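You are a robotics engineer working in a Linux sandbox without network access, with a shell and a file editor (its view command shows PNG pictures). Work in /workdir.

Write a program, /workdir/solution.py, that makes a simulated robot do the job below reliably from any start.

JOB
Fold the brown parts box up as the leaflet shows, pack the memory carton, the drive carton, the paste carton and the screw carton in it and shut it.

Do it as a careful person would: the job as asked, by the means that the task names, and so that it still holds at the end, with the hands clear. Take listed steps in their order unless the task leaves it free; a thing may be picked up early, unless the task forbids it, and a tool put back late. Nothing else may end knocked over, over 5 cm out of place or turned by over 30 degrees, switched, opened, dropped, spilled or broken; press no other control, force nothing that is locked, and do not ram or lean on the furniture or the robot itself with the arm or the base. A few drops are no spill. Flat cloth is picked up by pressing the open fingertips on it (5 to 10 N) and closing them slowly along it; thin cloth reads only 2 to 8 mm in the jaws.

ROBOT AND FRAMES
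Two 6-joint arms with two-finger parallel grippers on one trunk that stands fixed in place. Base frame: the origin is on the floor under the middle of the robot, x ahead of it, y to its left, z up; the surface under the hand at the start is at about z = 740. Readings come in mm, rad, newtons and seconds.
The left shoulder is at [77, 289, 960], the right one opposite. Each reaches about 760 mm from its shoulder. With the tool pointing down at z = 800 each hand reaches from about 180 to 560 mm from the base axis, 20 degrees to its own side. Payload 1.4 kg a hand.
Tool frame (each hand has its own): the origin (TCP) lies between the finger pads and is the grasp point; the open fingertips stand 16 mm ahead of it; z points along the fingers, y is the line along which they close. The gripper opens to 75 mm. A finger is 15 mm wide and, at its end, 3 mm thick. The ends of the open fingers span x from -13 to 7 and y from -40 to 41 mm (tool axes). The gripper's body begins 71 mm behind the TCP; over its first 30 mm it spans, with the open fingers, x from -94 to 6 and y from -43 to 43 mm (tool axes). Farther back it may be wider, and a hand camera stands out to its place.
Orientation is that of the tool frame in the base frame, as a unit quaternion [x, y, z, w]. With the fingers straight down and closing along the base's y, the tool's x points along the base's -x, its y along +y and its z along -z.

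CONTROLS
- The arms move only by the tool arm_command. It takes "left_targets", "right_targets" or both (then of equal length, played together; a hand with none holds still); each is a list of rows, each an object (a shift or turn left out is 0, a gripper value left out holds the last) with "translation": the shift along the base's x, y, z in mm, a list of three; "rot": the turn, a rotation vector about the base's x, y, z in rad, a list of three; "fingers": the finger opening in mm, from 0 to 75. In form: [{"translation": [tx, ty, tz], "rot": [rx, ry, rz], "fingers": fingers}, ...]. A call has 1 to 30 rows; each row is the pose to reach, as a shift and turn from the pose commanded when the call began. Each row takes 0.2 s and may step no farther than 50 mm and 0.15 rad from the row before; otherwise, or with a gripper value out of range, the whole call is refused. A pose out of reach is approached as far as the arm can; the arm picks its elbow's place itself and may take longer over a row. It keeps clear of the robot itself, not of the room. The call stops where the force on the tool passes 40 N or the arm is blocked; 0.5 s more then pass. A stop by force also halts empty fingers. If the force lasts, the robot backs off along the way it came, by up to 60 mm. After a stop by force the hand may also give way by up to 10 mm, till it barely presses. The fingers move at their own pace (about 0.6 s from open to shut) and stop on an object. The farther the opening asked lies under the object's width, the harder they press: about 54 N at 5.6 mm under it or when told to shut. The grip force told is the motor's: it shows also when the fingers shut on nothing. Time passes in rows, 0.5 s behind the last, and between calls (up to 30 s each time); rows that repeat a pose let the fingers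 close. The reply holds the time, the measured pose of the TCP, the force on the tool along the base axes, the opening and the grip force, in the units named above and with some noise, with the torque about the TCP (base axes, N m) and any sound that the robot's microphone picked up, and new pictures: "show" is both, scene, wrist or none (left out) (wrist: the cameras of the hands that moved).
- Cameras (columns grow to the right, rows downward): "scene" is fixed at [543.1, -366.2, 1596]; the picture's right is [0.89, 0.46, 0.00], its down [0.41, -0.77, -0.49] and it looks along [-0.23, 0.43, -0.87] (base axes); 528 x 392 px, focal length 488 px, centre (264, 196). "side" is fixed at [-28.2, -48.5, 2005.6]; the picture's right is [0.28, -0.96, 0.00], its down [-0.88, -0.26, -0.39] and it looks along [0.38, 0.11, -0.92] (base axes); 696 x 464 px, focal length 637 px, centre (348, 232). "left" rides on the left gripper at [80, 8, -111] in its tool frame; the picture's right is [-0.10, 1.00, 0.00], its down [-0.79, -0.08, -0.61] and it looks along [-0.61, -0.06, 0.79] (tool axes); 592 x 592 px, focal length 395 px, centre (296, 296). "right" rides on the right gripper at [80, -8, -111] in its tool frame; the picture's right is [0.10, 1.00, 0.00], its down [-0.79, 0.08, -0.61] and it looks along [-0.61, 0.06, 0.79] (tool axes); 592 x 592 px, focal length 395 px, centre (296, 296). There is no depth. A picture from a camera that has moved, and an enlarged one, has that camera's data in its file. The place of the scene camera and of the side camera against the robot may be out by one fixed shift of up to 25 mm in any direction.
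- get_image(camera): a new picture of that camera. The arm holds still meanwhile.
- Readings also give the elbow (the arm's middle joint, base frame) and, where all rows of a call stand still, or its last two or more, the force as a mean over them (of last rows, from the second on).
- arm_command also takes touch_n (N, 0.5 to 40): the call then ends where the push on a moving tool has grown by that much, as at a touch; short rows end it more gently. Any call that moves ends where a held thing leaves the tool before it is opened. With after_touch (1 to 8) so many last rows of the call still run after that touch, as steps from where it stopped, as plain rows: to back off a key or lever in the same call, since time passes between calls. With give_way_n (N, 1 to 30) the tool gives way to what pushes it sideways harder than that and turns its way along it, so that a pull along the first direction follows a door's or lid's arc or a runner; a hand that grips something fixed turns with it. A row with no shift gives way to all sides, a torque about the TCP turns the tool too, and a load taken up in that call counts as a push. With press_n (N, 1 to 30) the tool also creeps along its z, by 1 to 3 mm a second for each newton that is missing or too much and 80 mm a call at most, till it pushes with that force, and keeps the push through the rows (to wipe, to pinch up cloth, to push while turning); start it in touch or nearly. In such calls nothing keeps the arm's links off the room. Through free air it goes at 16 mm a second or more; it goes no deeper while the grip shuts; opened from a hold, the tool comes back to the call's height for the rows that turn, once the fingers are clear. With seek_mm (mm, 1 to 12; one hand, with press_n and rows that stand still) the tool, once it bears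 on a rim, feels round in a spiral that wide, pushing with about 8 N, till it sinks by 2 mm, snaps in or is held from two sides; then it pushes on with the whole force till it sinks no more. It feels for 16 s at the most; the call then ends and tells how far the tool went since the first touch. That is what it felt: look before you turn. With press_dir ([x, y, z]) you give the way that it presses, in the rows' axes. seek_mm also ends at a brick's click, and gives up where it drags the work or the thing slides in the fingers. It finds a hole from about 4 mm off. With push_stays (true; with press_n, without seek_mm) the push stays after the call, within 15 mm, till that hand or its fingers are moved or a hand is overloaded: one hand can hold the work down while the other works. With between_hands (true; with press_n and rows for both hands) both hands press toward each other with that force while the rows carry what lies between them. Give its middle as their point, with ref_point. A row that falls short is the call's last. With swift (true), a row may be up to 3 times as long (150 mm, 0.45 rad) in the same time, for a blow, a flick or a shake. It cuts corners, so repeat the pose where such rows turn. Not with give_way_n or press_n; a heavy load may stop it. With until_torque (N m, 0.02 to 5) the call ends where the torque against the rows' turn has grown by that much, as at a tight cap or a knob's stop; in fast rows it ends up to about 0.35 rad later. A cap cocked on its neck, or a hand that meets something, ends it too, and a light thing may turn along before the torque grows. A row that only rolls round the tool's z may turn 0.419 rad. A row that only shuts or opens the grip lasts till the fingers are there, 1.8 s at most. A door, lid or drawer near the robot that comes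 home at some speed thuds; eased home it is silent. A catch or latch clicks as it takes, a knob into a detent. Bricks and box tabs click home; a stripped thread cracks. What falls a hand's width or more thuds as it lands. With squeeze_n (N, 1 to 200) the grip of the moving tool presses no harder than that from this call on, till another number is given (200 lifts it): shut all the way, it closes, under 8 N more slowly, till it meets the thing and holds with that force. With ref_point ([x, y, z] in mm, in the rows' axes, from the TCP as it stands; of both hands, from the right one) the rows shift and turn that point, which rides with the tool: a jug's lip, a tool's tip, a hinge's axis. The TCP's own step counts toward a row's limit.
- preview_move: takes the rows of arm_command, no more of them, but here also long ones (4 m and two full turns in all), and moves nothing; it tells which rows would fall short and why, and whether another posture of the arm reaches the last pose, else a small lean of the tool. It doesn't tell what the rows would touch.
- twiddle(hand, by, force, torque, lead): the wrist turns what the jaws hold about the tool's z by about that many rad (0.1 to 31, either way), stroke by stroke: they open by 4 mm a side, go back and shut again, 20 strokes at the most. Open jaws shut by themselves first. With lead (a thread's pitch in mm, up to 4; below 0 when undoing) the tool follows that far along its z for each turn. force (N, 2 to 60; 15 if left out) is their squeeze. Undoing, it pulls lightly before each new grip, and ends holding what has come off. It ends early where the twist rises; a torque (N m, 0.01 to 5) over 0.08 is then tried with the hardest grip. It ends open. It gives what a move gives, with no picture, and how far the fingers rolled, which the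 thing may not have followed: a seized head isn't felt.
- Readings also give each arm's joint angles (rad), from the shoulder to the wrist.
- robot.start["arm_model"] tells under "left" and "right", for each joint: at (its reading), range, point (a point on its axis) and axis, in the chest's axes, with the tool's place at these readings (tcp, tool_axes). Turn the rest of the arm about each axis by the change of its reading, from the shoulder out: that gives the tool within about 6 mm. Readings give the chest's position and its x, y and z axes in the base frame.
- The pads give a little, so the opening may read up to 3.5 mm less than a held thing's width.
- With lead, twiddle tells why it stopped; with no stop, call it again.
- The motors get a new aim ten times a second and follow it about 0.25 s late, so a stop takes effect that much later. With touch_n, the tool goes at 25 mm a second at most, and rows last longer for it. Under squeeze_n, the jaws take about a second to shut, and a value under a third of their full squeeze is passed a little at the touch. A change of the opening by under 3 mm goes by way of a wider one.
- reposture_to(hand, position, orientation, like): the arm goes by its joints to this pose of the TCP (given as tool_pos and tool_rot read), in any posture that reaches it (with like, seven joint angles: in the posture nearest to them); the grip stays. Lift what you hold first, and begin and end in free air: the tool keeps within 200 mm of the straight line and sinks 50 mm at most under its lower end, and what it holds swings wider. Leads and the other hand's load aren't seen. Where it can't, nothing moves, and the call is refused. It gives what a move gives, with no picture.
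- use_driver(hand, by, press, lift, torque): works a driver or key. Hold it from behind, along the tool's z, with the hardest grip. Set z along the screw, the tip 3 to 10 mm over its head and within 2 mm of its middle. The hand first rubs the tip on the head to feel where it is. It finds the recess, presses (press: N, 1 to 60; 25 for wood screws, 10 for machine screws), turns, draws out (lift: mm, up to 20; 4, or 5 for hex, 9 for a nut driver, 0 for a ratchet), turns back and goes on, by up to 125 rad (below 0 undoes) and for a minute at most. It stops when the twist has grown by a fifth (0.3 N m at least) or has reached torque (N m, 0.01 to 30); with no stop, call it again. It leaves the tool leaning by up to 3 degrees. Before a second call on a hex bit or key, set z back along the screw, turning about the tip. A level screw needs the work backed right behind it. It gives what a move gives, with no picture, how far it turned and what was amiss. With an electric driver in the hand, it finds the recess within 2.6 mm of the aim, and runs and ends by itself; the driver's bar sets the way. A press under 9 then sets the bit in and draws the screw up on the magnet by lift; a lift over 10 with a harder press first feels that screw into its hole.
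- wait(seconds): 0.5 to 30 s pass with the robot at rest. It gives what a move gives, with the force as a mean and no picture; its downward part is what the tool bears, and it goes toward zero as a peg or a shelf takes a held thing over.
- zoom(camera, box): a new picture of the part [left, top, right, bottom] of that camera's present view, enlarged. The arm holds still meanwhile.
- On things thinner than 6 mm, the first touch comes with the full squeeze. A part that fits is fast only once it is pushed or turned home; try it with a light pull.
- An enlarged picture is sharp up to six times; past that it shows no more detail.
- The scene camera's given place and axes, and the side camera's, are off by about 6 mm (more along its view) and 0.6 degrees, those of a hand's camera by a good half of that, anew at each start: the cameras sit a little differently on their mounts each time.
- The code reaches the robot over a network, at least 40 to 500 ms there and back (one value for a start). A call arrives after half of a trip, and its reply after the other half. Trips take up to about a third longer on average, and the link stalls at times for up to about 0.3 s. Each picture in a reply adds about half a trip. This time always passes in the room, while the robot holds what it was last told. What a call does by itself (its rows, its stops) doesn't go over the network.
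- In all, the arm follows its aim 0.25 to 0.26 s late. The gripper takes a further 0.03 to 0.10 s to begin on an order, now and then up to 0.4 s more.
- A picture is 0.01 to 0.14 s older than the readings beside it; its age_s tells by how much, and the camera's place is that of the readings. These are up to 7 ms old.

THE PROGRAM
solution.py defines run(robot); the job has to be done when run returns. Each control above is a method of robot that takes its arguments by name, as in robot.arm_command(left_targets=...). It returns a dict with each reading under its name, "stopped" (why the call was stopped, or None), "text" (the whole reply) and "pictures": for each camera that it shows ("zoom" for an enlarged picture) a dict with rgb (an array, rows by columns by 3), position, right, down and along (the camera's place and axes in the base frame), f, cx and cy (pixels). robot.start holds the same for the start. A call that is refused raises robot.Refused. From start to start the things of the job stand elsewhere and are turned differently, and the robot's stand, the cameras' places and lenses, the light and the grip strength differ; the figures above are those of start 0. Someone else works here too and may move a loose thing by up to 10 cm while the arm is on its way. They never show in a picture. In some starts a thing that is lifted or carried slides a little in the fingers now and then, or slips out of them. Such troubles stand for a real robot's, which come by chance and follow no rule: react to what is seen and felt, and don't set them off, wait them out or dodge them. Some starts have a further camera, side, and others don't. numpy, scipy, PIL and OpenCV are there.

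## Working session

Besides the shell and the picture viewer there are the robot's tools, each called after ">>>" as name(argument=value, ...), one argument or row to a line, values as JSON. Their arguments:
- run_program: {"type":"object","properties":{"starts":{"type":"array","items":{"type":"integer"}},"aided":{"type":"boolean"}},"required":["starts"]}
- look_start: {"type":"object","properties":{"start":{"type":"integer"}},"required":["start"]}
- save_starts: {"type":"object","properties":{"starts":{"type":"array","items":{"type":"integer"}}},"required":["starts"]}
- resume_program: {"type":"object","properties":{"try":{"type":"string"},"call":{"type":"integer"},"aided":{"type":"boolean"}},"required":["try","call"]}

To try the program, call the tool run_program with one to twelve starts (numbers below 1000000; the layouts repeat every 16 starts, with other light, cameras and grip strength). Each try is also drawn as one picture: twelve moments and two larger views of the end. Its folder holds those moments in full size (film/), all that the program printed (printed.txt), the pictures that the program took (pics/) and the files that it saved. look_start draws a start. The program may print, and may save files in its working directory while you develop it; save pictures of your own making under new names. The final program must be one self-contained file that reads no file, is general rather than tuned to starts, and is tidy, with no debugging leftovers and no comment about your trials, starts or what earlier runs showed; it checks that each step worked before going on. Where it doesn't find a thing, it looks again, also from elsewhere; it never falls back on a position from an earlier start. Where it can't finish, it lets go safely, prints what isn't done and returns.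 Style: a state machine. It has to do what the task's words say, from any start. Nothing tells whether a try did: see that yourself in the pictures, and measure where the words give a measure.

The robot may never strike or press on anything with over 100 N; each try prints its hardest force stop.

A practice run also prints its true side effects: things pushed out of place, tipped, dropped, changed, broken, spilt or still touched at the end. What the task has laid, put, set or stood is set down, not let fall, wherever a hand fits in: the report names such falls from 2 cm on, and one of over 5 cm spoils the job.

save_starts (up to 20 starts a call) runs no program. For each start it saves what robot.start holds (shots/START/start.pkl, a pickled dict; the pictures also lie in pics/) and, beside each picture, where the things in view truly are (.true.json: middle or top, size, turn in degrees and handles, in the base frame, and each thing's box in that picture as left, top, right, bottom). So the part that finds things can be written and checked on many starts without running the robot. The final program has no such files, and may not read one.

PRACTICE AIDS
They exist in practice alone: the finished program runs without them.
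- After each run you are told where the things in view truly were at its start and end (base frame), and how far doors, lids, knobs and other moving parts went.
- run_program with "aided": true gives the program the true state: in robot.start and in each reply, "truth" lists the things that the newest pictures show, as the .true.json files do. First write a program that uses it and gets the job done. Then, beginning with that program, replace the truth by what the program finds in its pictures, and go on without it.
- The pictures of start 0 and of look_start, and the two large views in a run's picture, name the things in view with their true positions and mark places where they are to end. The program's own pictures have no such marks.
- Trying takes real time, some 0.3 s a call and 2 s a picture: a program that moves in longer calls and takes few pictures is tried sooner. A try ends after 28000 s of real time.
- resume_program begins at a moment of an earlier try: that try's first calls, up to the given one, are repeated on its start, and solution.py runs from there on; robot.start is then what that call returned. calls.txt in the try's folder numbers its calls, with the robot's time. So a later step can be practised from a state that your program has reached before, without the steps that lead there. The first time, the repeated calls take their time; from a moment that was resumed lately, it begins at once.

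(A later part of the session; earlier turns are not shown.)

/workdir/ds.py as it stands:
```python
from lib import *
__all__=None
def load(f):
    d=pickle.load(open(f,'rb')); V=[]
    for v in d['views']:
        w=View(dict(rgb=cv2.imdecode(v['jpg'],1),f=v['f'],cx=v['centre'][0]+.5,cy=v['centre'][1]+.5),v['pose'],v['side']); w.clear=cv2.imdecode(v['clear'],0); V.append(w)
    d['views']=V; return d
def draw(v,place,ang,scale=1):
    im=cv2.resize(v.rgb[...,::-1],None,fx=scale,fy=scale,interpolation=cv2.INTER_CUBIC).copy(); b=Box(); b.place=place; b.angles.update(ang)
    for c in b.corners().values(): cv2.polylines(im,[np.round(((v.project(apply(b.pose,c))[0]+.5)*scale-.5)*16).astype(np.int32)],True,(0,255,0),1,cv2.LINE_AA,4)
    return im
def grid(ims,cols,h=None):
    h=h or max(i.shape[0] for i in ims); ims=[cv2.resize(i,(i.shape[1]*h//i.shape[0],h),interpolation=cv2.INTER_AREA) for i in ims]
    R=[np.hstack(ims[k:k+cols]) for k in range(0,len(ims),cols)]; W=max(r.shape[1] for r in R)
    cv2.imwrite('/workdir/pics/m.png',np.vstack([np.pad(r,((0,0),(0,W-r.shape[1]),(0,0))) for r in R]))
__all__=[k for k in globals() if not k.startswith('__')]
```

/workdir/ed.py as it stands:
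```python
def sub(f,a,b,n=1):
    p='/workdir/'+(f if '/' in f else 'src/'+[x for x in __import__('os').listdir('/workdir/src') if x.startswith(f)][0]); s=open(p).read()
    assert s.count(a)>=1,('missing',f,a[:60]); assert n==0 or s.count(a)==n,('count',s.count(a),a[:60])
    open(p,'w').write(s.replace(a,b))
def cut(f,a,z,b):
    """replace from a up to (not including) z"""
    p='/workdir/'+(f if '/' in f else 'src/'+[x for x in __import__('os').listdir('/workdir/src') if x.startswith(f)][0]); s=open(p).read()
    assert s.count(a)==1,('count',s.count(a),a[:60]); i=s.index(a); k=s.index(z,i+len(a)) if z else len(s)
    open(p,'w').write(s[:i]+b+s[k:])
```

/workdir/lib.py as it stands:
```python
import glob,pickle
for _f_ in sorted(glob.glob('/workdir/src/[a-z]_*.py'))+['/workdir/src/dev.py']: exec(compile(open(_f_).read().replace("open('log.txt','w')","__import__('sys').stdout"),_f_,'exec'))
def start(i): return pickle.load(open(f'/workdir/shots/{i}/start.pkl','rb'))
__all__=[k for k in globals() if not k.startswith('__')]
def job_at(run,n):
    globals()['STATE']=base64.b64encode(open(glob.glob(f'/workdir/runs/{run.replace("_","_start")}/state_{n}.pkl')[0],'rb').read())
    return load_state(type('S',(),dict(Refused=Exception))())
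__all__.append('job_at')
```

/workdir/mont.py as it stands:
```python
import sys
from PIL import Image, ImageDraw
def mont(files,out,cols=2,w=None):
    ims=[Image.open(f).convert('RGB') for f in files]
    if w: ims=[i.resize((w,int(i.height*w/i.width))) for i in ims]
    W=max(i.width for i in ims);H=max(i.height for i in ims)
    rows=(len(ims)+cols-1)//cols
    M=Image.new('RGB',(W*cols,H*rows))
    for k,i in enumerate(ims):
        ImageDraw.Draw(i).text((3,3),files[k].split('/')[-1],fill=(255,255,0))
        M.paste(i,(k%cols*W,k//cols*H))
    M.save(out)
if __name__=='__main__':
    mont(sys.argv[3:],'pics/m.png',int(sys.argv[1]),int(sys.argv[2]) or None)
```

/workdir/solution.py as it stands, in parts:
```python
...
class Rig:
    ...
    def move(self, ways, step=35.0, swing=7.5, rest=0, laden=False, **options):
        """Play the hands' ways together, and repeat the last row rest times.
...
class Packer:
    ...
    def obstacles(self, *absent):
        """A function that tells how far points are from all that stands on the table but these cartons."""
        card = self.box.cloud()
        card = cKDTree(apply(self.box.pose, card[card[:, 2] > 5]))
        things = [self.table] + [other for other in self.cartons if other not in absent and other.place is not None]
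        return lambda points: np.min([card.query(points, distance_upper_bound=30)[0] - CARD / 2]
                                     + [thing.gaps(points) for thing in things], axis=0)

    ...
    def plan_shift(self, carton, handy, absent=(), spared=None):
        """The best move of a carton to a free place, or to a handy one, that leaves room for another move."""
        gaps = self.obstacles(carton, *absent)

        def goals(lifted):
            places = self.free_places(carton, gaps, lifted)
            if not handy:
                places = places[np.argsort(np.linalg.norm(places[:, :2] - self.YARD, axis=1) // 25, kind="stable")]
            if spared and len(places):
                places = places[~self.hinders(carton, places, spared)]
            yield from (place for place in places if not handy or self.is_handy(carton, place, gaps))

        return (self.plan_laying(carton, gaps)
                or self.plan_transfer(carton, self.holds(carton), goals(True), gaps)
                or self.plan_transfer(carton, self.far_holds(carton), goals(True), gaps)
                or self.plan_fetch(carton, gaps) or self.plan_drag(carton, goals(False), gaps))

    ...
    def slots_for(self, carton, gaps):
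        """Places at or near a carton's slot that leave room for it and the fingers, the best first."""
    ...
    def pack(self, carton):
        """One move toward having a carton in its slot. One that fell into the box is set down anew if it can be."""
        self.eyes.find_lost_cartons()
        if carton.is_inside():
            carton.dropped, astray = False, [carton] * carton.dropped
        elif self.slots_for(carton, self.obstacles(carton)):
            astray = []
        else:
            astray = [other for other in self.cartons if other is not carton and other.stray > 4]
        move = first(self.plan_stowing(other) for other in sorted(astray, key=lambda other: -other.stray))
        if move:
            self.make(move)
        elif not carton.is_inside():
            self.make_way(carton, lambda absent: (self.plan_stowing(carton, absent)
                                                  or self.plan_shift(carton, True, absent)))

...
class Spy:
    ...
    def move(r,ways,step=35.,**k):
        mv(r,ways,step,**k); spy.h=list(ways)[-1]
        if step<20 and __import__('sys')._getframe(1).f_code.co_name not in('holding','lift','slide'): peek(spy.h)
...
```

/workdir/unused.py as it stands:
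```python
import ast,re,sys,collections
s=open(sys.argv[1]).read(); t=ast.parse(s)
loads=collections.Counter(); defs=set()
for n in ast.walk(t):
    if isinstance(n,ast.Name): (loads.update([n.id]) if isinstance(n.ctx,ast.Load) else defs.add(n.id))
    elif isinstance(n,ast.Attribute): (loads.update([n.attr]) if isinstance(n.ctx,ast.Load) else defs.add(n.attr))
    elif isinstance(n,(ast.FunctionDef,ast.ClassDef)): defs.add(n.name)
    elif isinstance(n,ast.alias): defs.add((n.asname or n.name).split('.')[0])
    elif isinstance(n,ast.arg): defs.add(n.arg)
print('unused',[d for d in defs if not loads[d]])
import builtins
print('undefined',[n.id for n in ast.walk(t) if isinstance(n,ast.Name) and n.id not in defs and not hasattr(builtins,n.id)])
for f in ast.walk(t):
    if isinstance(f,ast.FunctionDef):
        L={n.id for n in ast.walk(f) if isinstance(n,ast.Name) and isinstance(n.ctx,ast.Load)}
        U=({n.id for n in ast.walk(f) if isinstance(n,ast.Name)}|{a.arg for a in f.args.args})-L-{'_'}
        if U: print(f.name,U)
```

>>> resume_program(
  try="088_start150",
  call=528,
  aided=true,
)

```text
start 150: the program ran to its end; ended at 1307 s after 189 calls; force stops 0; side effects: none; picture: runs/092_start150/film.png
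truly, at the start (base frame, mm): brown parts box middle [504.0, 215.0, 741.0], turned -1.0 degrees; memory carton middle [578.0, -2.0, 749.0], turned -85.0 degrees; brown parts box inside top [504.0, 217.0, 743.0], turned -1.0 degrees; drive carton middle [429.0, -104.0, 749.0], turned 42.0 degrees; paste carton middle [681.0, -44.0, 750.0], turned 170.0 degrees; screw carton middle [702.0, -162.0, 750.0], turned 10.0 degrees; thumb screw middle [433.0, -500.0, 789.0], turned -90.0 degrees; black fan middle [475.0, -456.0, 775.0], turned -90.0 degrees; red shroud middle [475.0, -420.0, 787.0], turned -90.0 degrees; thumb screw middle [517.0, -500.0, 789.0], turned -90.0 degrees; thumb screw middle [433.0, -340.0, 789.0], turned -90.0 degrees; black fan middle [475.0, -384.0, 775.0], turned -90.0 degrees; graphics card middle [471.0, -417.0, 766.0], turned -90.0 degrees; thumb screw middle [517.0, -340.0, 789.0], turned -90.0 degrees; brown parts box left side middle [393.0, 217.0, 741.0], turned to 0.0 degrees (shut 90.0, open 0.0); brown parts box left front ear middle [391.0, 120.0, 741.0], turned to -0.0 degrees (shut 90.0, open 0.0)
truly, at the end (base frame, mm): brown parts box middle [436.0, 58.0, 741.0], turned 1.0 degrees; memory carton middle [463.0, 80.0, 752.0], turned -179.0 degrees; brown parts box inside top [436.0, 60.0, 743.0], turned 1.0 degrees; drive carton middle [397.0, 85.0, 752.0], turned 89.0 degrees; paste carton middle [406.0, 30.0, 753.0], turned 0.0 degrees; screw carton middle [478.0, 28.0, 753.0], turned 90.0 degrees; brown parts box wall top middle [437.0, -10.0, 791.0], turned to 79.0 degrees (shut 90.0, open 0.0); brown parts box left back ear middle [376.0, 126.0, 766.0], turned to 89.6 degrees (shut 90.0, open 0.0); brown parts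 box lid flap middle [437.0, -2.0, 772.0], turned to 87.7 degrees (shut 90.0, open 0.0); brown parts box front wall middle [437.0, -14.0, 766.0], turned to 89.5 degrees (shut 90.0, open 0.0); brown parts box inner wall middle [437.0, -7.0, 768.0], turned to 100.1 degrees (shut 90.0, open 0.0); brown parts box left lid wing middle [356.0, 61.0, 773.0], turned to 97.4 degrees (shut 90.0, open 0.0); brown parts box left side middle [349.0, 57.0, 766.0], turned to 89.1 degrees (shut 90.0, open 0.0); brown parts box back wall middle [435.0, 131.0, 766.0], turned to 87.4 degrees (shut 90.0, open 0.0); brown parts box lid middle [436.0, 65.0, 791.0], turned to 91.8 degrees (shut 90.0, open 0.0); yellow tray middle [455.0, -230.0, 752.0], turned -90.0 degrees
truly, parts that move: brown parts box left side turns from 90 (shut) to 0 (open) degrees: 0 at the start, 0 to 89.1 on the way, 89.1 at the end; brown parts box left front ear turns from 90 (shut) to 0 (open) degrees: -0 at the start, -0 to 89.6 on the way, 89.6 at the end; brown parts box lid flap turns from 90 (shut) to 0 (open) degrees: 54.2 at the start, 54.2 to 97.8 on the way, 87.7 at the end; brown parts box left lid wing turns from 90 (shut) to 0 (open) degrees: 98 at the start, 97.4 to 98 on the way, 97.4 at the end; brown parts box lid turns from 90 (shut) to 0 (open) degrees: 1.9 at the start, 1.9 to 91.8 on the way, 91.8 at the end; brown parts box wall top turns from 90 (shut) to 0 (open) degrees: 78.9 at the start, 78.9 to 79 on the way, 79 at the end; brown parts box right lid wing turns from 90 (shut) to 0 (open) degrees: 100 at the start, 99.2 to 100 on the way, 99.2 at the end; brown parts box left back ear turns from 90 (shut) to 0 (open) degrees: 90.4 at the start, 89.3 to 90.4 on the way, 89.6 at the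 end
```

```bash
cd /workdir && grep "^ c#\|^While\|^The\|^Not" runs/092_start150/log.txt | cut -c1-90; (python3 dryp.py "range(10,14)" > /tmp/a.txt & python3 dryp.py "range(14,18)" > /tmp/b.txt; wait); cat /tmp/a.txt /tmp/b.txt | cut -c1-230
```

```text
 c#533 transfer memor to (463,79,1) y1 l20
 c#535 memor (467,78,0)  true (468,80,752,-180,0)
 c#551 memor (465,76,0)  true (462,78,752,-180,0)
 c#555 drag paste to (467,-66,84) y52 l15
 c#557 paste (547,-76,84) (26,20,72) true (548,-71,776,174,90)
 c#571 paste (507,-73,176)  true (507,-68,750,-4,180)
 c#575 transfer paste to (407,26,181) y1 l10
 c#577 paste (506,-74,177)  true (507,-68,750,-4,180)
 c#593 paste (405,27,3)  true (405,29,753,0,180)
 c#597 drag screw to (669,-155,12) y25 l42
 c#599 screw (696,-170,9)  true (702,-162,750,10,0)
 c#608 screw (673,-161,12)  true (673,-153,750,12,0)
 c#612 transfer screw to (451,-130,0) y-0 l35
 c#614 screw None  true (673,-153,750,12,0)
 c#616 screw (671,-159,12)  true (673,-153,750,12,0)
While trying to pack the screw carton: the load left the fingers
 c#641 screw (656,-172,118) (34,20,46) true (656,-169,763,-51,90)
 c#641 drag screw to (611,-196,118) y23 l36
 c#643 screw (652,-174,118) (34,20,46) true (656,-169,763,-51,90)
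 c#652 screw (636,-187,28)  true (636,-179,750,28,0)
 c#656 drag screw to (612,-180,28) y20 l26
 c#658 screw (633,-186,28)  true (636,-179,750,28,0)
 c#667 screw (616,-185,28)  true (616,-177,750,28,0)
 c#671 transfer screw to (477,27,91) y91 l20
 c#673 screw (614,-185,27)  true (616,-177,750,28,0)
 c#685 screw (479,25,87)  true (478,26,753,90,0)
 c#691 memor (463,74,178)  true (462,78,752,-180,0)
 c#691 drive (397,78,90)  true (396,84,752,89,0)
 c#691 paste (406,24,2)  true (405,29,753,0,180)
 c#691 screw (479,25,87)  true (478,26,753,90,0)
The box is folded, packed and shut.
10 10 395 30s t.dri t.scr | d24.pas t.dri t.scr t.pas d19.dri t.scr t.pas d60.scr t.dri d24.pas t.dri t.scr t.pas t.dri !!! stuck []
[ 0  0  0  0  2 19 20 12  7  1  2  0  0  0  0  0  0  1]
17 3 426 2s | t.mem t.dri t.pas !!! there is no way to get at the screw carton [('pack', 238), ('make_way', 193)]
[ 0  0  0  0  5 12 18 13 10  5  1]
```

```bash
cd /workdir && sed -n '/c#612/,/c#641/p' runs/092_start150/log.txt | grep -v " T " | cut -c1-120 | head -22; python3 mont.py 2 560 $(ls runs/092_start150/pics/*right.png | tail -n +1 | sed -n '1p') >/dev/null; python3 - <<'E'
from ds import *
fs=sorted(glob.glob('runs/092_start150/d_061[46]_carton.pkl')); grid([load(f)['views'][0].rgb[...,::-1] for f in fs],2)
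E
```

```text
 c#612 transfer screw to (451,-130,0) y-0 l35
 #613 1144s r tip(191.5,-225.0,102.1) lag(-1,0,1) F(-6,-2,-0) g51.8/0 dz0.2
 c#614 screw None  true (673,-153,750,12,0)
 #615 1146s r tip(135.6,-236.6,195.5) lag(-1,2,1) F(-10,-2,-3) g0.0/39 dz0.0
 c#616 screw (671,-159,12)  true (673,-153,750,12,0)
 #617 1149s r tip(226.1,-217.2,71.3) lag(-1,-1,2) F(-8,-1,0) g52.1/0 dz-0.0
 #618 1150s r tip(227.5,-217.0,29.9) lag(-0,-1,3) F(0,-1,3) g52.1/0 dz-0.0
 #619 1152s r tip(225.0,-217.6,-1.6) lag(3,0,6) F(-7,-1,4) g52.1/0 dz-0.0
 #620 1153s r tip(226.1,-217.6,2.8) lag(-1,-1,-3) F(8,2,-2) g52.1/0 dz-0.1
 c felt -3.9
 #621 1154s r tip(231.6,-216.7,6.8) lag(1,-1,3) F(-8,-1,2) g52.1/0 dz-0.1
 #622 1156s r tip(230.2,-216.6,3.9) lag(-1,-1,0) F(-4,-0,1) g33.5/23 dz0.0
 #623 1158s r tip(197.5,-197.0,48.2) lag(191,-16,24) F(6,2,-1) g3.1/0 dz-0.0
   !#623 stopped in row 9 (right hand): the held thing left the tool; the commanded pose is now the measured one
While trying to pack the screw carton: the load left the fingers
 #624 1160s r tip(197.6,-196.9,48.7) lag(0,0,1) F(0,0,1) g14.9/0 dz-0.0
 #625 1161s r tip(198.2,-197.0,60.7) lag(1,-0,-3) F(-0,-0,-3) g14.9/0 dz0.0
 #626 1164s r tip(-116.2,-162.7,242.8) lag(2,-0,0) F(4,2,2) g0.0/38 dz0.0
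#631 1166s pack the screw carton -> [434.8  53.7   0.6] LS=90 RS=90 LF=90 RF=90 LB=90 RB=90 FW=90 WT=81 IW=98 BW=40 LID=
 #632 1170s r tip(-94.8,-285.8,227.6) lag(-0,0,-0) F(-4,-0,-2) g0.0/39 dz0.0
 #634 1173s r tip(-83.1,-137.3,229.7) lag(-0,-0,2) F(-6,-4,-3) g0.0/39 dz0.0
 #636 1175s r tip(53.1,-134.8,208.3) lag(-1,0,1) F(-7,-3,-2) g0.0/39 dz0.0
```

View /workdir/pics/m.png

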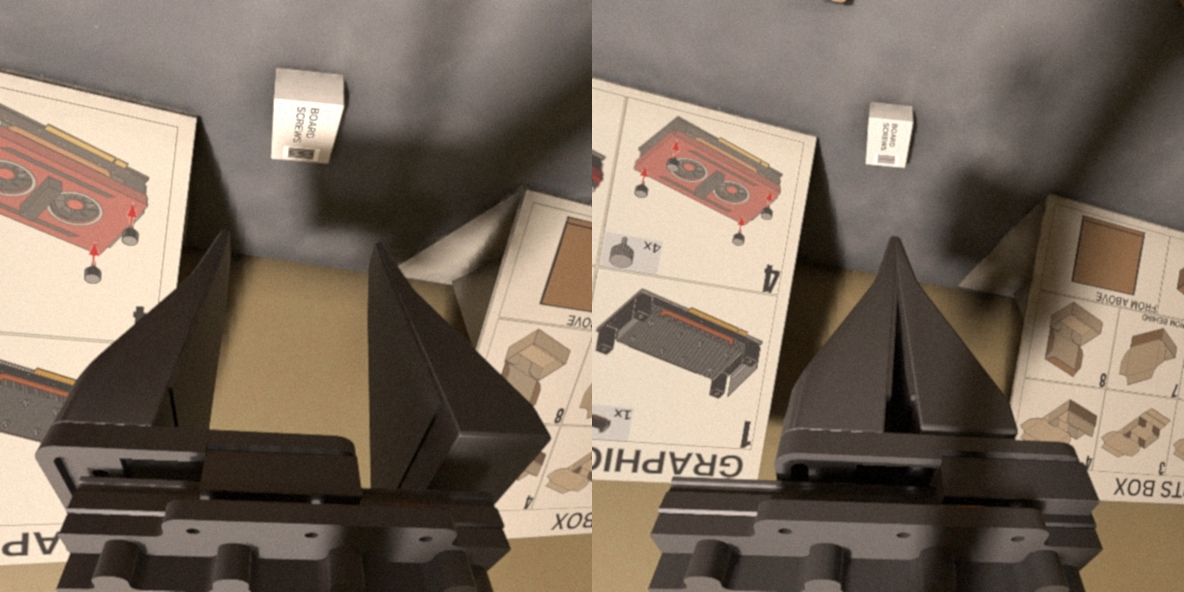

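```bash
cd /workdir; python3 dryp.py "[(10,10),(17,3)]"
```

```text
(no output)
```

View /workdir/pics/m.png

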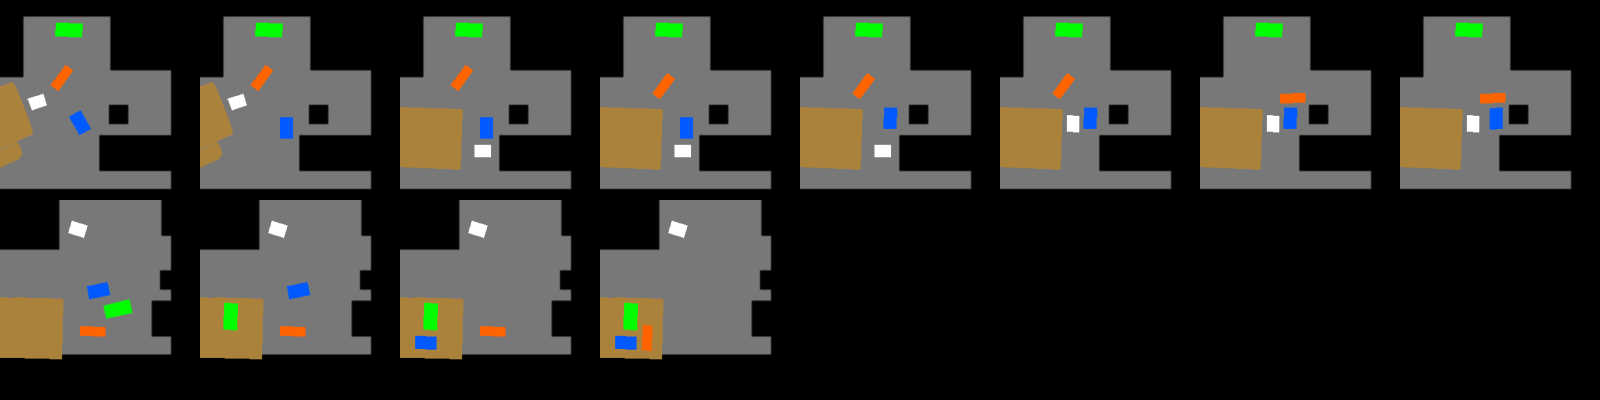

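```bash
cd /workdir && python3 - <<'E'
from ed import *
sub('i_','elif self.slots_for(carton, self.obstacles(carton)):','elif carton.on_end or self.slots_for(carton, self.obstacles(carton)):')
sub('i_','''        """The best move of a carton to a free place, or to a handy one, that leaves room for another move."""
''','''        """The best move of a carton toward a free place, or a handy one, that leaves room for another move.

        A long drag may tip a carton over, so that comes last.
        """
''')
E
cat src/[a-z]_*.py > solution.py && python3 unused.py solution.py; awk 'length>120{print FILENAME": "FNR}' solution.py; python3 -m py_compile solution.py && cp solution.py cand_093.py && rm -rf src_093 && cp -r src src_093; diff good_087.py solution.py | grep -c '^[<>]'
```

```text
unused ['__init__', '_']
undefined ['mishap']
89
```

>>> run_program(
  starts=[154,155,158,159,161,163,164,165,166,167,169,182],
)

```text
start 154: the program ran to its end; ended at 1415 s after 665 calls; force stops 0; side effects: none; picture: runs/093_start154/film.png
truly, at the start (base frame, mm): brown parts box middle [424.0, 255.0, 741.0], turned 21.0 degrees; memory carton middle [305.0, -34.0, 749.0], turned 63.0 degrees; brown parts box inside top [424.0, 257.0, 743.0], turned 21.0 degrees; drive carton middle [414.0, -43.0, 749.0], turned -150.0 degrees; paste carton middle [578.0, 6.0, 750.0], turned -7.0 degrees; screw carton middle [347.0, 51.0, 750.0], turned 163.0 degrees; thumb screw middle [417.0, -450.0, 789.0], turned -90.0 degrees; thumb screw middle [333.0, -450.0, 789.0], turned -90.0 degrees; black fan middle [375.0, -406.0, 775.0], turned -90.0 degrees; red shroud middle [375.0, -370.0, 787.0], turned -90.0 degrees; black fan middle [375.0, -334.0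, 775.0], turned -90.0 degrees; graphics card middle [371.0, -367.0, 766.0], turned -90.0 degrees; thumb screw middle [417.0, -290.0, 789.0], turned -90.0 degrees; thumb screw middle [333.0, -290.0, 789.0], turned -90.0 degrees; brown parts box left back ear middle [286.0, 305.0, 741.0], turned to 0.0 degrees (shut 90.0, open 0.0); brown parts box left side middle [320.0, 216.0, 741.0], turned to 0.0 degrees (shut 90.0, open 0.0)
truly, at the end (base frame, mm): brown parts box middle [393.0, 59.0, 741.0], turned 1.0 degrees; memory carton middle [419.0, 85.0, 752.0], turned 1.0 degrees; brown parts box inside top [393.0, 60.0, 743.0], turned 1.0 degrees; drive carton middle [352.0, 86.0, 752.0], turned -89.0 degrees; paste carton middle [367.0, 31.0, 753.0], turned 0.0 degrees; screw carton middle [434.0, 36.0, 753.0], turned -89.0 degrees; brown parts box wall top middle [394.0, -10.0, 791.0], turned to 80.8 degrees (shut 90.0, open 0.0); brown parts box left front ear middle [336.0, -11.0, 766.0], turned to 89.6 degrees (shut 90.0, open 0.0); yellow tray middle [355.0, -180.0, 752.0], turned -90.0 degrees; brown parts box front wall middle [394.0, -13.0, 766.0], turned to 89.5 degrees (shut 90.0, open 0.0); brown parts box left back ear middle [333.0, 126.0, 766.0], turned to 89.7 degrees (shut 90.0, open 0.0); brown parts box inner wall middle [394.0, -6.0, 767.0], turned to 98.2 degrees (shut 90.0, open 0.0); thumb screw middle [333.0, -290.0, 789.0], turned -90.0 degrees; brown parts box lid flap middle [393.0, -2.0, 766.0], turned to 85.4 degrees (shut 90.0, open 0.0); brown parts box back wall middle [392.0, 131.0, 766.0], turned to 87.6 degrees (shut 90.0, open 0.0); thumb screw middle [417.0, -290.0, 789.0], turned -90.0 degrees
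truly, parts that move: brown parts box left back ear turns from 90 (shut) to 0 (open) degrees: 0 at the start, -26.9 to 157.3 on the way, 89.7 at the end; brown parts box left side turns from 90 (shut) to 0 (open) degrees: 0 at the start, 0 to 147 on the way, 89.6 at the end; brown parts box back wall turns from 90 (shut) to 0 (open) degrees: -0 at the start, -0.8 to 90.5 on the way, 87.6 at the end; brown parts box left lid wing turns from 90 (shut) to 0 (open) degrees: 0 at the start, 0 to 162.7 on the way, 95.5 at the end; brown parts box left front ear turns from 90 (shut) to 0 (open) degrees: -0 at the start, -28.9 to 152.9 on the way, 89.6 at the end; brown parts box front wall turns from 90 (shut) to 0 (open) degrees: -0 at the start, -0.2 to 90.5 on the way, 89.5 at the end; brown parts box wall top turns from 90 (shut) to 0 (open) degrees: -0 at the start, -0.1 to 98 on the way, 80.8 at the end; brown parts box right side turns from 90 (shut) to 0 (open) degrees: 0 at the start, 0 to 147.1 on the way, 89.3 at the end
The box is folded, packed and shut.

start 155: the program ran to its end; ended at 1183 s after 602 calls; force stops 0; side effects: none; picture: runs/093_start155/film.png
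truly, at the start (base frame, mm): brown parts box middle [494.0, 171.0, 741.0], turned -18.0 degrees; memory carton middle [544.0, -105.0, 749.0], turned -84.0 degrees; brown parts box inside top [494.0, 173.0, 743.0], turned -18.0 degrees; drive carton middle [639.0, -176.0, 749.0], turned 64.0 degrees; paste carton middle [438.0, -109.0, 750.0], turned -60.0 degrees; screw carton middle [626.0, -19.0, 750.0], turned 151.0 degrees; thumb screw middle [433.0, -550.0, 789.0], turned -90.0 degrees; brown parts box left side middle [388.0, 206.0, 741.0], turned to -0.0 degrees (shut 90.0, open 0.0); brown parts box left front ear middle [357.0, 113.0, 741.0], turned to -0.0 degrees (shut 90.0, open 0.0); red shroud middle [475.0, -470.0, 787.0], turned -90.0 degrees; thumb screw middle [433.0, -390.0, 789.0], turned -90.0 degrees; black fan middle [475.0, -506.0, 775.0], turned -90.0 degrees; black fan middle [475.0, -434.0, 775.0], turned -90.0 degrees; thumb screw middle [517.0, -550.0, 789.0], turned -90.0 degrees; graphics card middle [471.0, -467.0, 766.0], turned -90.0 degrees; brown parts box left back ear middle [418.0, 297.0, 741.0], turned to 0.0 degrees (shut 90.0, open 0.0)
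truly, at the end (base frame, mm): brown parts box middle [437.0, 55.0, 741.0], turned 0.0 degrees; memory carton middle [465.0, 81.0, 752.0], turned 180.0 degrees; brown parts box inside top [437.0, 56.0, 743.0], turned 0.0 degrees; drive carton middle [397.0, 86.0, 752.0], turned 90.0 degrees; paste carton middle [411.0, 27.0, 753.0], turned -1.0 degrees; screw carton middle [479.0, 27.0, 753.0], turned 90.0 degrees; brown parts box wall top middle [436.0, -14.0, 791.0], turned to 78.9 degrees (shut 90.0, open 0.0); brown parts box left front ear middle [379.0, -14.0, 766.0], turned to 89.6 degrees (shut 90.0, open 0.0); brown parts box left back ear middle [378.0, 123.0, 766.0], turned to 89.6 degrees (shut 90.0, open 0.0); brown parts box front wall middle [436.0, -17.0, 766.0], turned to 89.5 degrees (shut 90.0, open 0.0); brown parts box lid flap middle [436.0, -6.0, 770.0], turned to 87.0 degrees (shut 90.0, open 0.0); brown parts box inner wall middle [436.0, -10.0, 768.0], turned to 100.1 degrees (shut 90.0, open 0.0); brown parts box left lid wing middle [357.0, 59.0, 772.0], turned to 96.9 degrees (shut 90.0, open 0.0); brown parts box left side middle [350.0, 55.0, 766.0], turned to 89.3 degrees (shut 90.0, open 0.0); brown parts box back wall middle [437.0, 127.0, 766.0], turned to 87.5 degrees (shut 90.0, open 0.0); brown parts box lid middle [437.0, 62.0, 790.0], turned to 92.7 degrees (shut 90.0, open 0.0)
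truly, parts that move: brown parts box left side turns from 90 (shut) to 0 (open) degrees: -0 at the start, -0 to 147 on the way, 89.3 at the end; brown parts box left front ear turns from 90 (shut) to 0 (open) degrees: -0 at the start, -29.2 to 152.1 on the way, 89.6 at the end; brown parts box left back ear turns from 90 (shut) to 0 (open) degrees: 0 at the start, -26.9 to 157.4 on the way, 89.6 at the end; brown parts box front wall turns from 90 (shut) to 0 (open) degrees: -0 at the start, -0.2 to 90.5 on the way, 89.5 at the end; brown parts box wall top turns from 90 (shut) to 0 (open) degrees: -0 at the start, -0 to 98.2 on the way, 78.9 at the end; brown parts box inner wall turns from 90 (shut) to 0 (open) degrees: -0 at the start, -0 to 110.3 on the way, 100.1 at the end; brown parts box back wall turns from 90 (shut) to 0 (open) degrees: -0 at the start, -0.5 to 90.5 on the way, 87.5 at the end; brown parts box left lid wing turns from 90 (shut) to 0 (open) degrees: 0 at the start, 0 to 165.3 on the way, 96.9 at the end
The box is folded, packed and shut.

start 158: the program ran to its end; ended at 1270 s after 574 calls; force stops 0; side effects: none; picture: runs/093_start158/film.png
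truly, at the start (base frame, mm): brown parts box middle [393.0, 107.0, 741.0], turned 16.0 degrees; memory carton middle [365.0, -139.0, 749.0], turned -69.0 degrees; brown parts box inside top [392.0, 108.0, 743.0], turned 16.0 degrees; drive carton middle [461.0, -161.0, 749.0], turned -144.0 degrees; paste carton middle [653.0, -88.0, 750.0], turned -156.0 degrees; screw carton middle [567.0, -104.0, 750.0], turned 167.0 degrees; yellow tray middle [355.0, -280.0, 752.0], turned -90.0 degrees; brown parts box inner wall middle [436.0, -39.0, 741.0], turned to -0.0 degrees (shut 90.0, open 0.0); cracked fan middle [465.0, -285.0, 747.0], turned -82.0 degrees; brown parts box left front ear middle [314.0, -18.0, 741.0], turned to -0.0 degrees (shut 90.0, open 0.0); brown parts box left side middle [286.0, 75.0, 741.0], turned to 0.0 degrees (shut 90.0, open 0.0); brown parts box wall top middle [428.0, -12.0, 741.0], turned to -0.0 degrees (shut 90.0, open 0.0); brown parts box left back ear middle [259.0, 167.0, 741.0], turned to 0.0 degrees (shut 90.0, open 0.0); brown parts box front wall middle [420.0, 14.0, 741.0], turned to -0.0 degrees (shut 90.0, open 0.0); brown parts box back wall middle [365.0, 199.0, 741.0], turned to -0.0 degrees (shut 90.0, open 0.0); brown parts box left lid wing middle [242.0, 261.0, 741.0], turned to 0.0 degrees (shut 90.0, open 0.0)
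truly, at the end (base frame, mm): brown parts box middle [392.0, 60.0, 741.0], turned -1.0 degrees; memory carton middle [423.0, 85.0, 752.0], turned 179.0 degrees; brown parts box inside top [392.0, 62.0, 743.0], turned -1.0 degrees; drive carton middle [352.0, 92.0, 752.0], turned -90.0 degrees; paste carton middle [366.0, 35.0, 753.0], turned 179.0 degrees; screw carton middle [435.0, 30.0, 753.0], turned -92.0 degrees; brown parts box wall top middle [391.0, -9.0, 791.0], turned to 82.5 degrees (shut 90.0, open 0.0); brown parts box left front ear middle [333.0, -8.0, 766.0], turned to 89.6 degrees (shut 90.0, open 0.0); brown parts box front wall middle [391.0, -12.0, 766.0], turned to 89.5 degrees (shut 90.0, open 0.0); brown parts box lid flap middle [391.0, 0.0, 770.0], turned to 86.9 degrees (shut 90.0, open 0.0); brown parts box inner wall middle [391.0, -5.0, 767.0], turned to 96.5 degrees (shut 90.0, open 0.0); brown parts box left back ear middle [334.0, 129.0, 766.0], turned to 89.6 degrees (shut 90.0, open 0.0); brown parts box back wall middle [393.0, 133.0, 766.0], turned to 87.5 degrees (shut 90.0, open 0.0); brown parts box lid middle [392.0, 67.0, 790.0], turned to 92.7 degrees (shut 90.0, open 0.0); brown parts box right front ear middle [448.0, -10.0, 766.0], turned to 89.6 degrees (shut 90.0, open 0.0); brown parts box left lid wing middle [313.0, 65.0, 772.0], turned to 97.5 degrees (shut 90.0, open 0.0)
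truly, parts that move: brown parts box inner wall turns from 90 (shut) to 0 (open) degrees: -0 at the start, -0 to 104 on the way, 96.5 at the end; brown parts box left front ear turns from 90 (shut) to 0 (open) degrees: -0 at the start, -29.6 to 151.2 on the way, 89.6 at the end; brown parts box left side turns from 90 (shut) to 0 (open) degrees: 0 at the start, 0 to 147.1 on the way, 89.3 at the end; brown parts box wall top turns from 90 (shut) to 0 (open) degrees: -0 at the start, -0.1 to 98 on the way, 82.5 at the end; brown parts box left back ear turns from 90 (shut) to 0 (open) degrees: 0 at the start, -25.8 to 157 on the way, 89.6 at the end; brown parts box front wall turns from 90 (shut) to 0 (open) degrees: -0 at the start, -0.3 to 90.5 on the way, 89.5 at the end; brown parts box back wall turns from 90 (shut) to 0 (open) degrees: -0 at the start, -0.7 to 90.5 on the way, 87.5 at the end; brown parts box left lid wing turns from 90 (shut) to 0 (open) degrees: 0 at the start, 0 to 166 on the way, 97.5 at the end
The box is folded, packed and shut.

start 159: the program ran to its end; ended at 1102 s after 585 calls; force stops 0; side effects: none; picture: runs/093_start159/film.png
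truly, at the start (base frame, mm): brown parts box middle [495.0, 183.0, 741.0], turned 3.0 degrees; memory carton middle [369.0, -131.0, 749.0], turned 78.0 degrees; brown parts box inside top [495.0, 185.0, 743.0], turned 3.0 degrees; drive carton middle [493.0, -156.0, 749.0], turned -139.0 degrees; paste carton middle [485.0, -64.0, 750.0], turned 121.0 degrees; screw carton middle [690.0, -90.0, 750.0], turned 40.0 degrees; thumb screw middle [383.0, -550.0, 789.0], turned -90.0 degrees; red shroud middle [425.0, -470.0, 787.0], turned -90.0 degrees; black fan middle [425.0, -506.0, 775.0], turned -90.0 degrees; thumb screw middle [383.0, -390.0, 789.0], turned -90.0 degrees; thumb screw middle [467.0, -550.0, 789.0], turned -90.0 degrees; black fan middle [425.0, -434.0, 775.0], turned -90.0 degrees; graphics card middle [421.0, -467.0, 766.0], turned -90.0 degrees; thumb screw middle [467.0, -390.0, 789.0], turned -90.0 degrees; brown parts box left side middle [384.0, 178.0, 741.0], turned to 0.0 degrees (shut 90.0, open 0.0); brown parts box left front ear middle [389.0, 80.0, 741.0], turned to -0.0 degrees (shut 90.0, open 0.0)
truly, at the end (base frame, mm): brown parts box middle [433.0, 51.0, 741.0], turned 0.0 degrees; memory carton middle [460.0, 77.0, 752.0], turned 0.0 degrees; brown parts box inside top [433.0, 52.0, 743.0], turned 0.0 degrees; drive carton middle [393.0, 82.0, 752.0], turned -91.0 degrees; paste carton middle [404.0, 25.0, 753.0], turned 180.0 degrees; screw carton middle [476.0, 22.0, 753.0], turned 88.0 degrees; brown parts box wall top middle [433.0, -18.0, 791.0], turned to 79.6 degrees (shut 90.0, open 0.0); brown parts box left front ear middle [375.0, -17.0, 766.0], turned to 89.6 degrees (shut 90.0, open 0.0); brown parts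 box left back ear middle [374.0, 120.0, 766.0], turned to 89.6 degrees (shut 90.0, open 0.0); brown parts box front wall middle [433.0, -21.0, 766.0], turned to 89.5 degrees (shut 90.0, open 0.0); brown parts box inner wall middle [433.0, -14.0, 768.0], turned to 99.4 degrees (shut 90.0, open 0.0); brown parts box lid flap middle [433.0, -9.0, 769.0], turned to 86.5 degrees (shut 90.0, open 0.0); brown parts box left lid wing middle [353.0, 56.0, 771.0], turned to 96.5 degrees (shut 90.0, open 0.0); brown parts box left side middle [346.0, 51.0, 766.0], turned to 89.4 degrees (shut 90.0, open 0.0); brown parts box back wall middle [434.0, 123.0, 766.0], turned to 87.5 degrees (shut 90.0, open 0.0); brown parts box lid middle [433.0, 58.0, 790.0], turned to 93.2 degrees (shut 90.0, open 0.0)
truly, parts that move: brown parts box left side turns from 90 (shut) to 0 (open) degrees: 0 at the start, 0 to 146.8 on the way, 89.4 at the end; brown parts box left front ear turns from 90 (shut) to 0 (open) degrees: -0 at the start, -28.2 to 152.4 on the way, 89.6 at the end; brown parts box left back ear turns from 90 (shut) to 0 (open) degrees: 0 at the start, -25.8 to 157.3 on the way, 89.6 at the end; brown parts box left lid wing turns from 90 (shut) to 0 (open) degrees: 0 at the start, 0 to 164.5 on the way, 96.5 at the end; brown parts box front wall turns from 90 (shut) to 0 (open) degrees: -0 at the start, -0.3 to 90.5 on the way, 89.5 at the end; brown parts box inner wall turns from 90 (shut) to 0 (open) degrees: -0 at the start, -0 to 109 on the way, 99.4 at the end; brown parts box back wall turns from 90 (shut) to 0 (open) degrees: -0 at the start, -0.8 to 90.6 on the way, 87.5 at the end; brown parts box wall top turns from 90 (shut) to 0 (open) degrees: -0 at the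 start, -0 to 97.8 on the way, 79.6 at the end
The box is folded, packed and shut.

start 161: the program ran to its end; ended at 1350 s after 620 calls; force stops 0; side effects: none; picture: runs/093_start161/film.png
truly, at the start (base frame, mm): brown parts box middle [425.0, 198.0, 741.0], turned -12.0 degrees; memory carton middle [630.0, -162.0, 749.0], turned 116.0 degrees; brown parts box inside top [425.0, 200.0, 743.0], turned -12.0 degrees; drive carton middle [386.0, -157.0, 749.0], turned -82.0 degrees; paste carton middle [380.0, -68.0, 750.0], turned 5.0 degrees; screw carton middle [463.0, -50.0, 750.0], turned -73.0 degrees; brown parts box left front ear middle [296.0, 126.0, 741.0], turned to -0.0 degrees (shut 90.0, open 0.0); brown parts box front wall middle [405.0, 104.0, 741.0], turned to -0.0 degrees (shut 90.0, open 0.0); brown parts box wall top middle [399.0, 76.0, 741.0], turned to -0.0 degrees (shut 90.0, open 0.0); brown parts box inner wall middle [393.0, 50.0, 741.0], turned to -0.0 degrees (shut 90.0, open 0.0); brown parts box left side middle [316.0, 221.0, 741.0], turned to 0.0 degrees (shut 90.0, open 0.0); yellow tray middle [355.0, -280.0, 752.0], turned -90.0 degrees; brown parts box left back ear middle [336.0, 315.0, 741.0], turned to 0.0 degrees (shut 90.0, open 0.0); brown parts box right front ear middle [513.0, 79.0, 741.0], turned to -0.0 degrees (shut 90.0, open 0.0); cracked fan middle [465.0, -285.0, 747.0], turned -82.0 degrees; brown parts box back wall middle [445.0, 292.0, 741.0], turned to -0.0 degrees (shut 90.0, open 0.0)
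truly, at the end (base frame, mm): brown parts box middle [396.0, 40.0, 741.0], turned 0.0 degrees; memory carton middle [424.0, 66.0, 752.0], turned -180.0 degrees; brown parts box inside top [396.0, 42.0, 743.0], turned 0.0 degrees; drive carton middle [355.0, 70.0, 752.0], turned -90.0 degrees; paste carton middle [369.0, 14.0, 753.0], turned 0.0 degrees; screw carton middle [440.0, 12.0, 753.0], turned -91.0 degrees; brown parts box wall top middle [396.0, -28.0, 791.0], turned to 80.4 degrees (shut 90.0, open 0.0); brown parts box left front ear middle [338.0, -28.0, 766.0], turned to 89.6 degrees (shut 90.0, open 0.0); brown parts box front wall middle [396.0, -32.0, 766.0], turned to 89.5 degrees (shut 90.0, open 0.0); brown parts box lid flap middle [396.0, -20.0, 770.0], turned to 87.0 degrees (shut 90.0, open 0.0); brown parts box inner wall middle [396.0, -25.0, 767.0], turned to 98.7 degrees (shut 90.0, open 0.0); brown parts box left back ear middle [337.0, 109.0, 766.0], turned to 89.6 degrees (shut 90.0, open 0.0); brown parts box lid middle [396.0, 47.0, 790.0], turned to 92.6 degrees (shut 90.0, open 0.0); brown parts box left lid wing middle [316.0, 44.0, 772.0], turned to 95.9 degrees (shut 90.0, open 0.0); brown parts box back wall middle [396.0, 113.0, 766.0], turned to 87.5 degrees (shut 90.0, open 0.0); brown parts box left side middle [309.0, 40.0, 766.0], turned to 89.2 degrees (shut 90.0, open 0.0)
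truly, parts that move: brown parts box left front ear turns from 90 (shut) to 0 (open) degrees: -0 at the start, -28.3 to 151.9 on the way, 89.6 at the end; brown parts box front wall turns from 90 (shut) to 0 (open) degrees: -0 at the start, -0.3 to 90.5 on the way, 89.5 at the end; brown parts box wall top turns from 90 (shut) to 0 (open) degrees: -0 at the start, -0.1 to 98 on the way, 80.4 at the end; brown parts box inner wall turns from 90 (shut) to 0 (open) degrees: -0 at the start, -0 to 108 on the way, 98.7 at the end; brown parts box left side turns from 90 (shut) to 0 (open) degrees: 0 at the start, 0 to 146.9 on the way, 89.2 at the end; brown parts box left back ear turns from 90 (shut) to 0 (open) degrees: 0 at the start, -25.4 to 156.3 on the way, 89.6 at the end; brown parts box right front ear turns from 90 (shut) to 0 (open) degrees: -0 at the start, -32.9 to 156.5 on the way, 89.6 at the end; brown parts box back wall turns from 90 (shut) to 0 (open) degrees: -0 at the start, -0.9 to 90.5 on the way, 87.5 at the end
The box is folded, packed and shut.

start 163: the program ran to its end; ended at 1101 s after 541 calls; force stops 0; side effects: none; picture: runs/093_start163/film.png
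truly, at the start (base frame, mm): brown parts box middle [459.0, 149.0, 741.0], turned -1.0 degrees; memory carton middle [562.0, -151.0, 749.0], turned 95.0 degrees; brown parts box inside top [459.0, 151.0, 743.0], turned -1.0 degrees; drive carton middle [674.0, -203.0, 749.0], turned 27.0 degrees; paste carton middle [597.0, -272.0, 750.0], turned 3.0 degrees; screw carton middle [416.0, -141.0, 750.0], turned 48.0 degrees; brown parts box left side middle [347.0, 151.0, 741.0], turned to -0.0 degrees (shut 90.0, open 0.0); brown parts box left front ear middle [346.0, 53.0, 741.0], turned to -0.0 degrees (shut 90.0, open 0.0); brown parts box left back ear middle [349.0, 247.0, 741.0], turned to 0.0 degrees (shut 90.0, open 0.0); brown parts box front wall middle [457.0, 53.0, 741.0], turned to -0.0 degrees (shut 90.0, open 0.0); brown parts box wall top middle [457.0, 25.0, 741.0], turned to -0.0 degrees (shut 90.0, open 0.0); brown parts box inner wall middle [457.0, -2.0, 741.0], turned to 0.0 degrees (shut 90.0, open 0.0); brown parts box back wall middle [460.0, 246.0, 741.0], turned to -0.0 degrees (shut 90.0, open 0.0); yellow tray middle [455.0, -330.0, 752.0], turned -90.0 degrees; brown parts box left lid wing middle [361.0, 341.0, 741.0], turned to 0.0 degrees (shut 90.0, open 0.0); brown parts box right side middle [570.0, 148.0, 741.0], turned to -0.0 degrees (shut 90.0, open 0.0)
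truly, at the end (base frame, mm): brown parts box middle [436.0, 52.0, 741.0], turned 0.0 degrees; memory carton middle [466.0, 77.0, 752.0], turned 0.0 degrees; drive carton middle [397.0, 80.0, 752.0], turned 90.0 degrees; paste carton middle [404.0, 26.0, 753.0], turned 1.0 degrees; screw carton middle [479.0, 23.0, 753.0], turned 90.0 degrees; brown parts box wall top middle [436.0, -17.0, 791.0], turned to 80.3 degrees (shut 90.0, open 0.0); brown parts box left front ear middle [378.0, -16.0, 766.0], turned to 89.6 degrees (shut 90.0, open 0.0); brown parts box left back ear middle [377.0, 120.0, 766.0], turned to 89.6 degrees (shut 90.0, open 0.0); brown parts box front wall middle [436.0, -20.0, 766.0], turned to 89.5 degrees (shut 90.0, open 0.0); brown parts box lid flap middle [436.0, -8.0, 771.0], turned to 87.4 degrees (shut 90.0, open 0.0); brown parts box inner wall middle [436.0, -13.0, 767.0], turned to 98.7 degrees (shut 90.0, open 0.0); brown parts box left lid wing middle [356.0, 56.0, 773.0], turned to 96.9 degrees (shut 90.0, open 0.0); brown parts box left side middle [349.0, 52.0, 766.0], turned to 89.2 degrees (shut 90.0, open 0.0); brown parts box back wall middle [436.0, 125.0, 766.0], turned to 87.4 degrees (shut 90.0, open 0.0); brown parts box lid middle [436.0, 59.0, 791.0], turned to 92.2 degrees (shut 90.0, open 0.0); brown parts box right front ear middle [494.0, -17.0, 766.0], turned to 89.6 degrees (shut 90.0, open 0.0)
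truly, parts that move: brown parts box left side turns from 90 (shut) to 0 (open) degrees: -0 at the start, -0 to 147.2 on the way, 89.2 at the end; brown parts box left front ear turns from 90 (shut) to 0 (open) degrees: -0 at the start, -29.8 to 150.9 on the way, 89.6 at the end; brown parts box left back ear turns from 90 (shut) to 0 (open) degrees: 0 at the start, -27 to 157.9 on the way, 89.6 at the end; brown parts box front wall turns from 90 (shut) to 0 (open) degrees: -0 at the start, -0.2 to 90.5 on the way, 89.5 at the end; brown parts box wall top turns from 90 (shut) to 0 (open) degrees: -0 at the start, -0 to 98 on the way, 80.3 at the end; brown parts box inner wall turns from 90 (shut) to 0 (open) degrees: 0 at the start, 0 to 111.1 on the way, 98.7 at the end; brown parts box back wall turns from 90 (shut) to 0 (open) degrees: -0 at the start, -0.9 to 90.6 on the way, 87.4 at the end; brown parts box left lid wing turns from 90 (shut) to 0 (open) degrees: 0 at the start, 0 to 165.1 on the way, 96.9 at the end
The box is folded, packed and shut.

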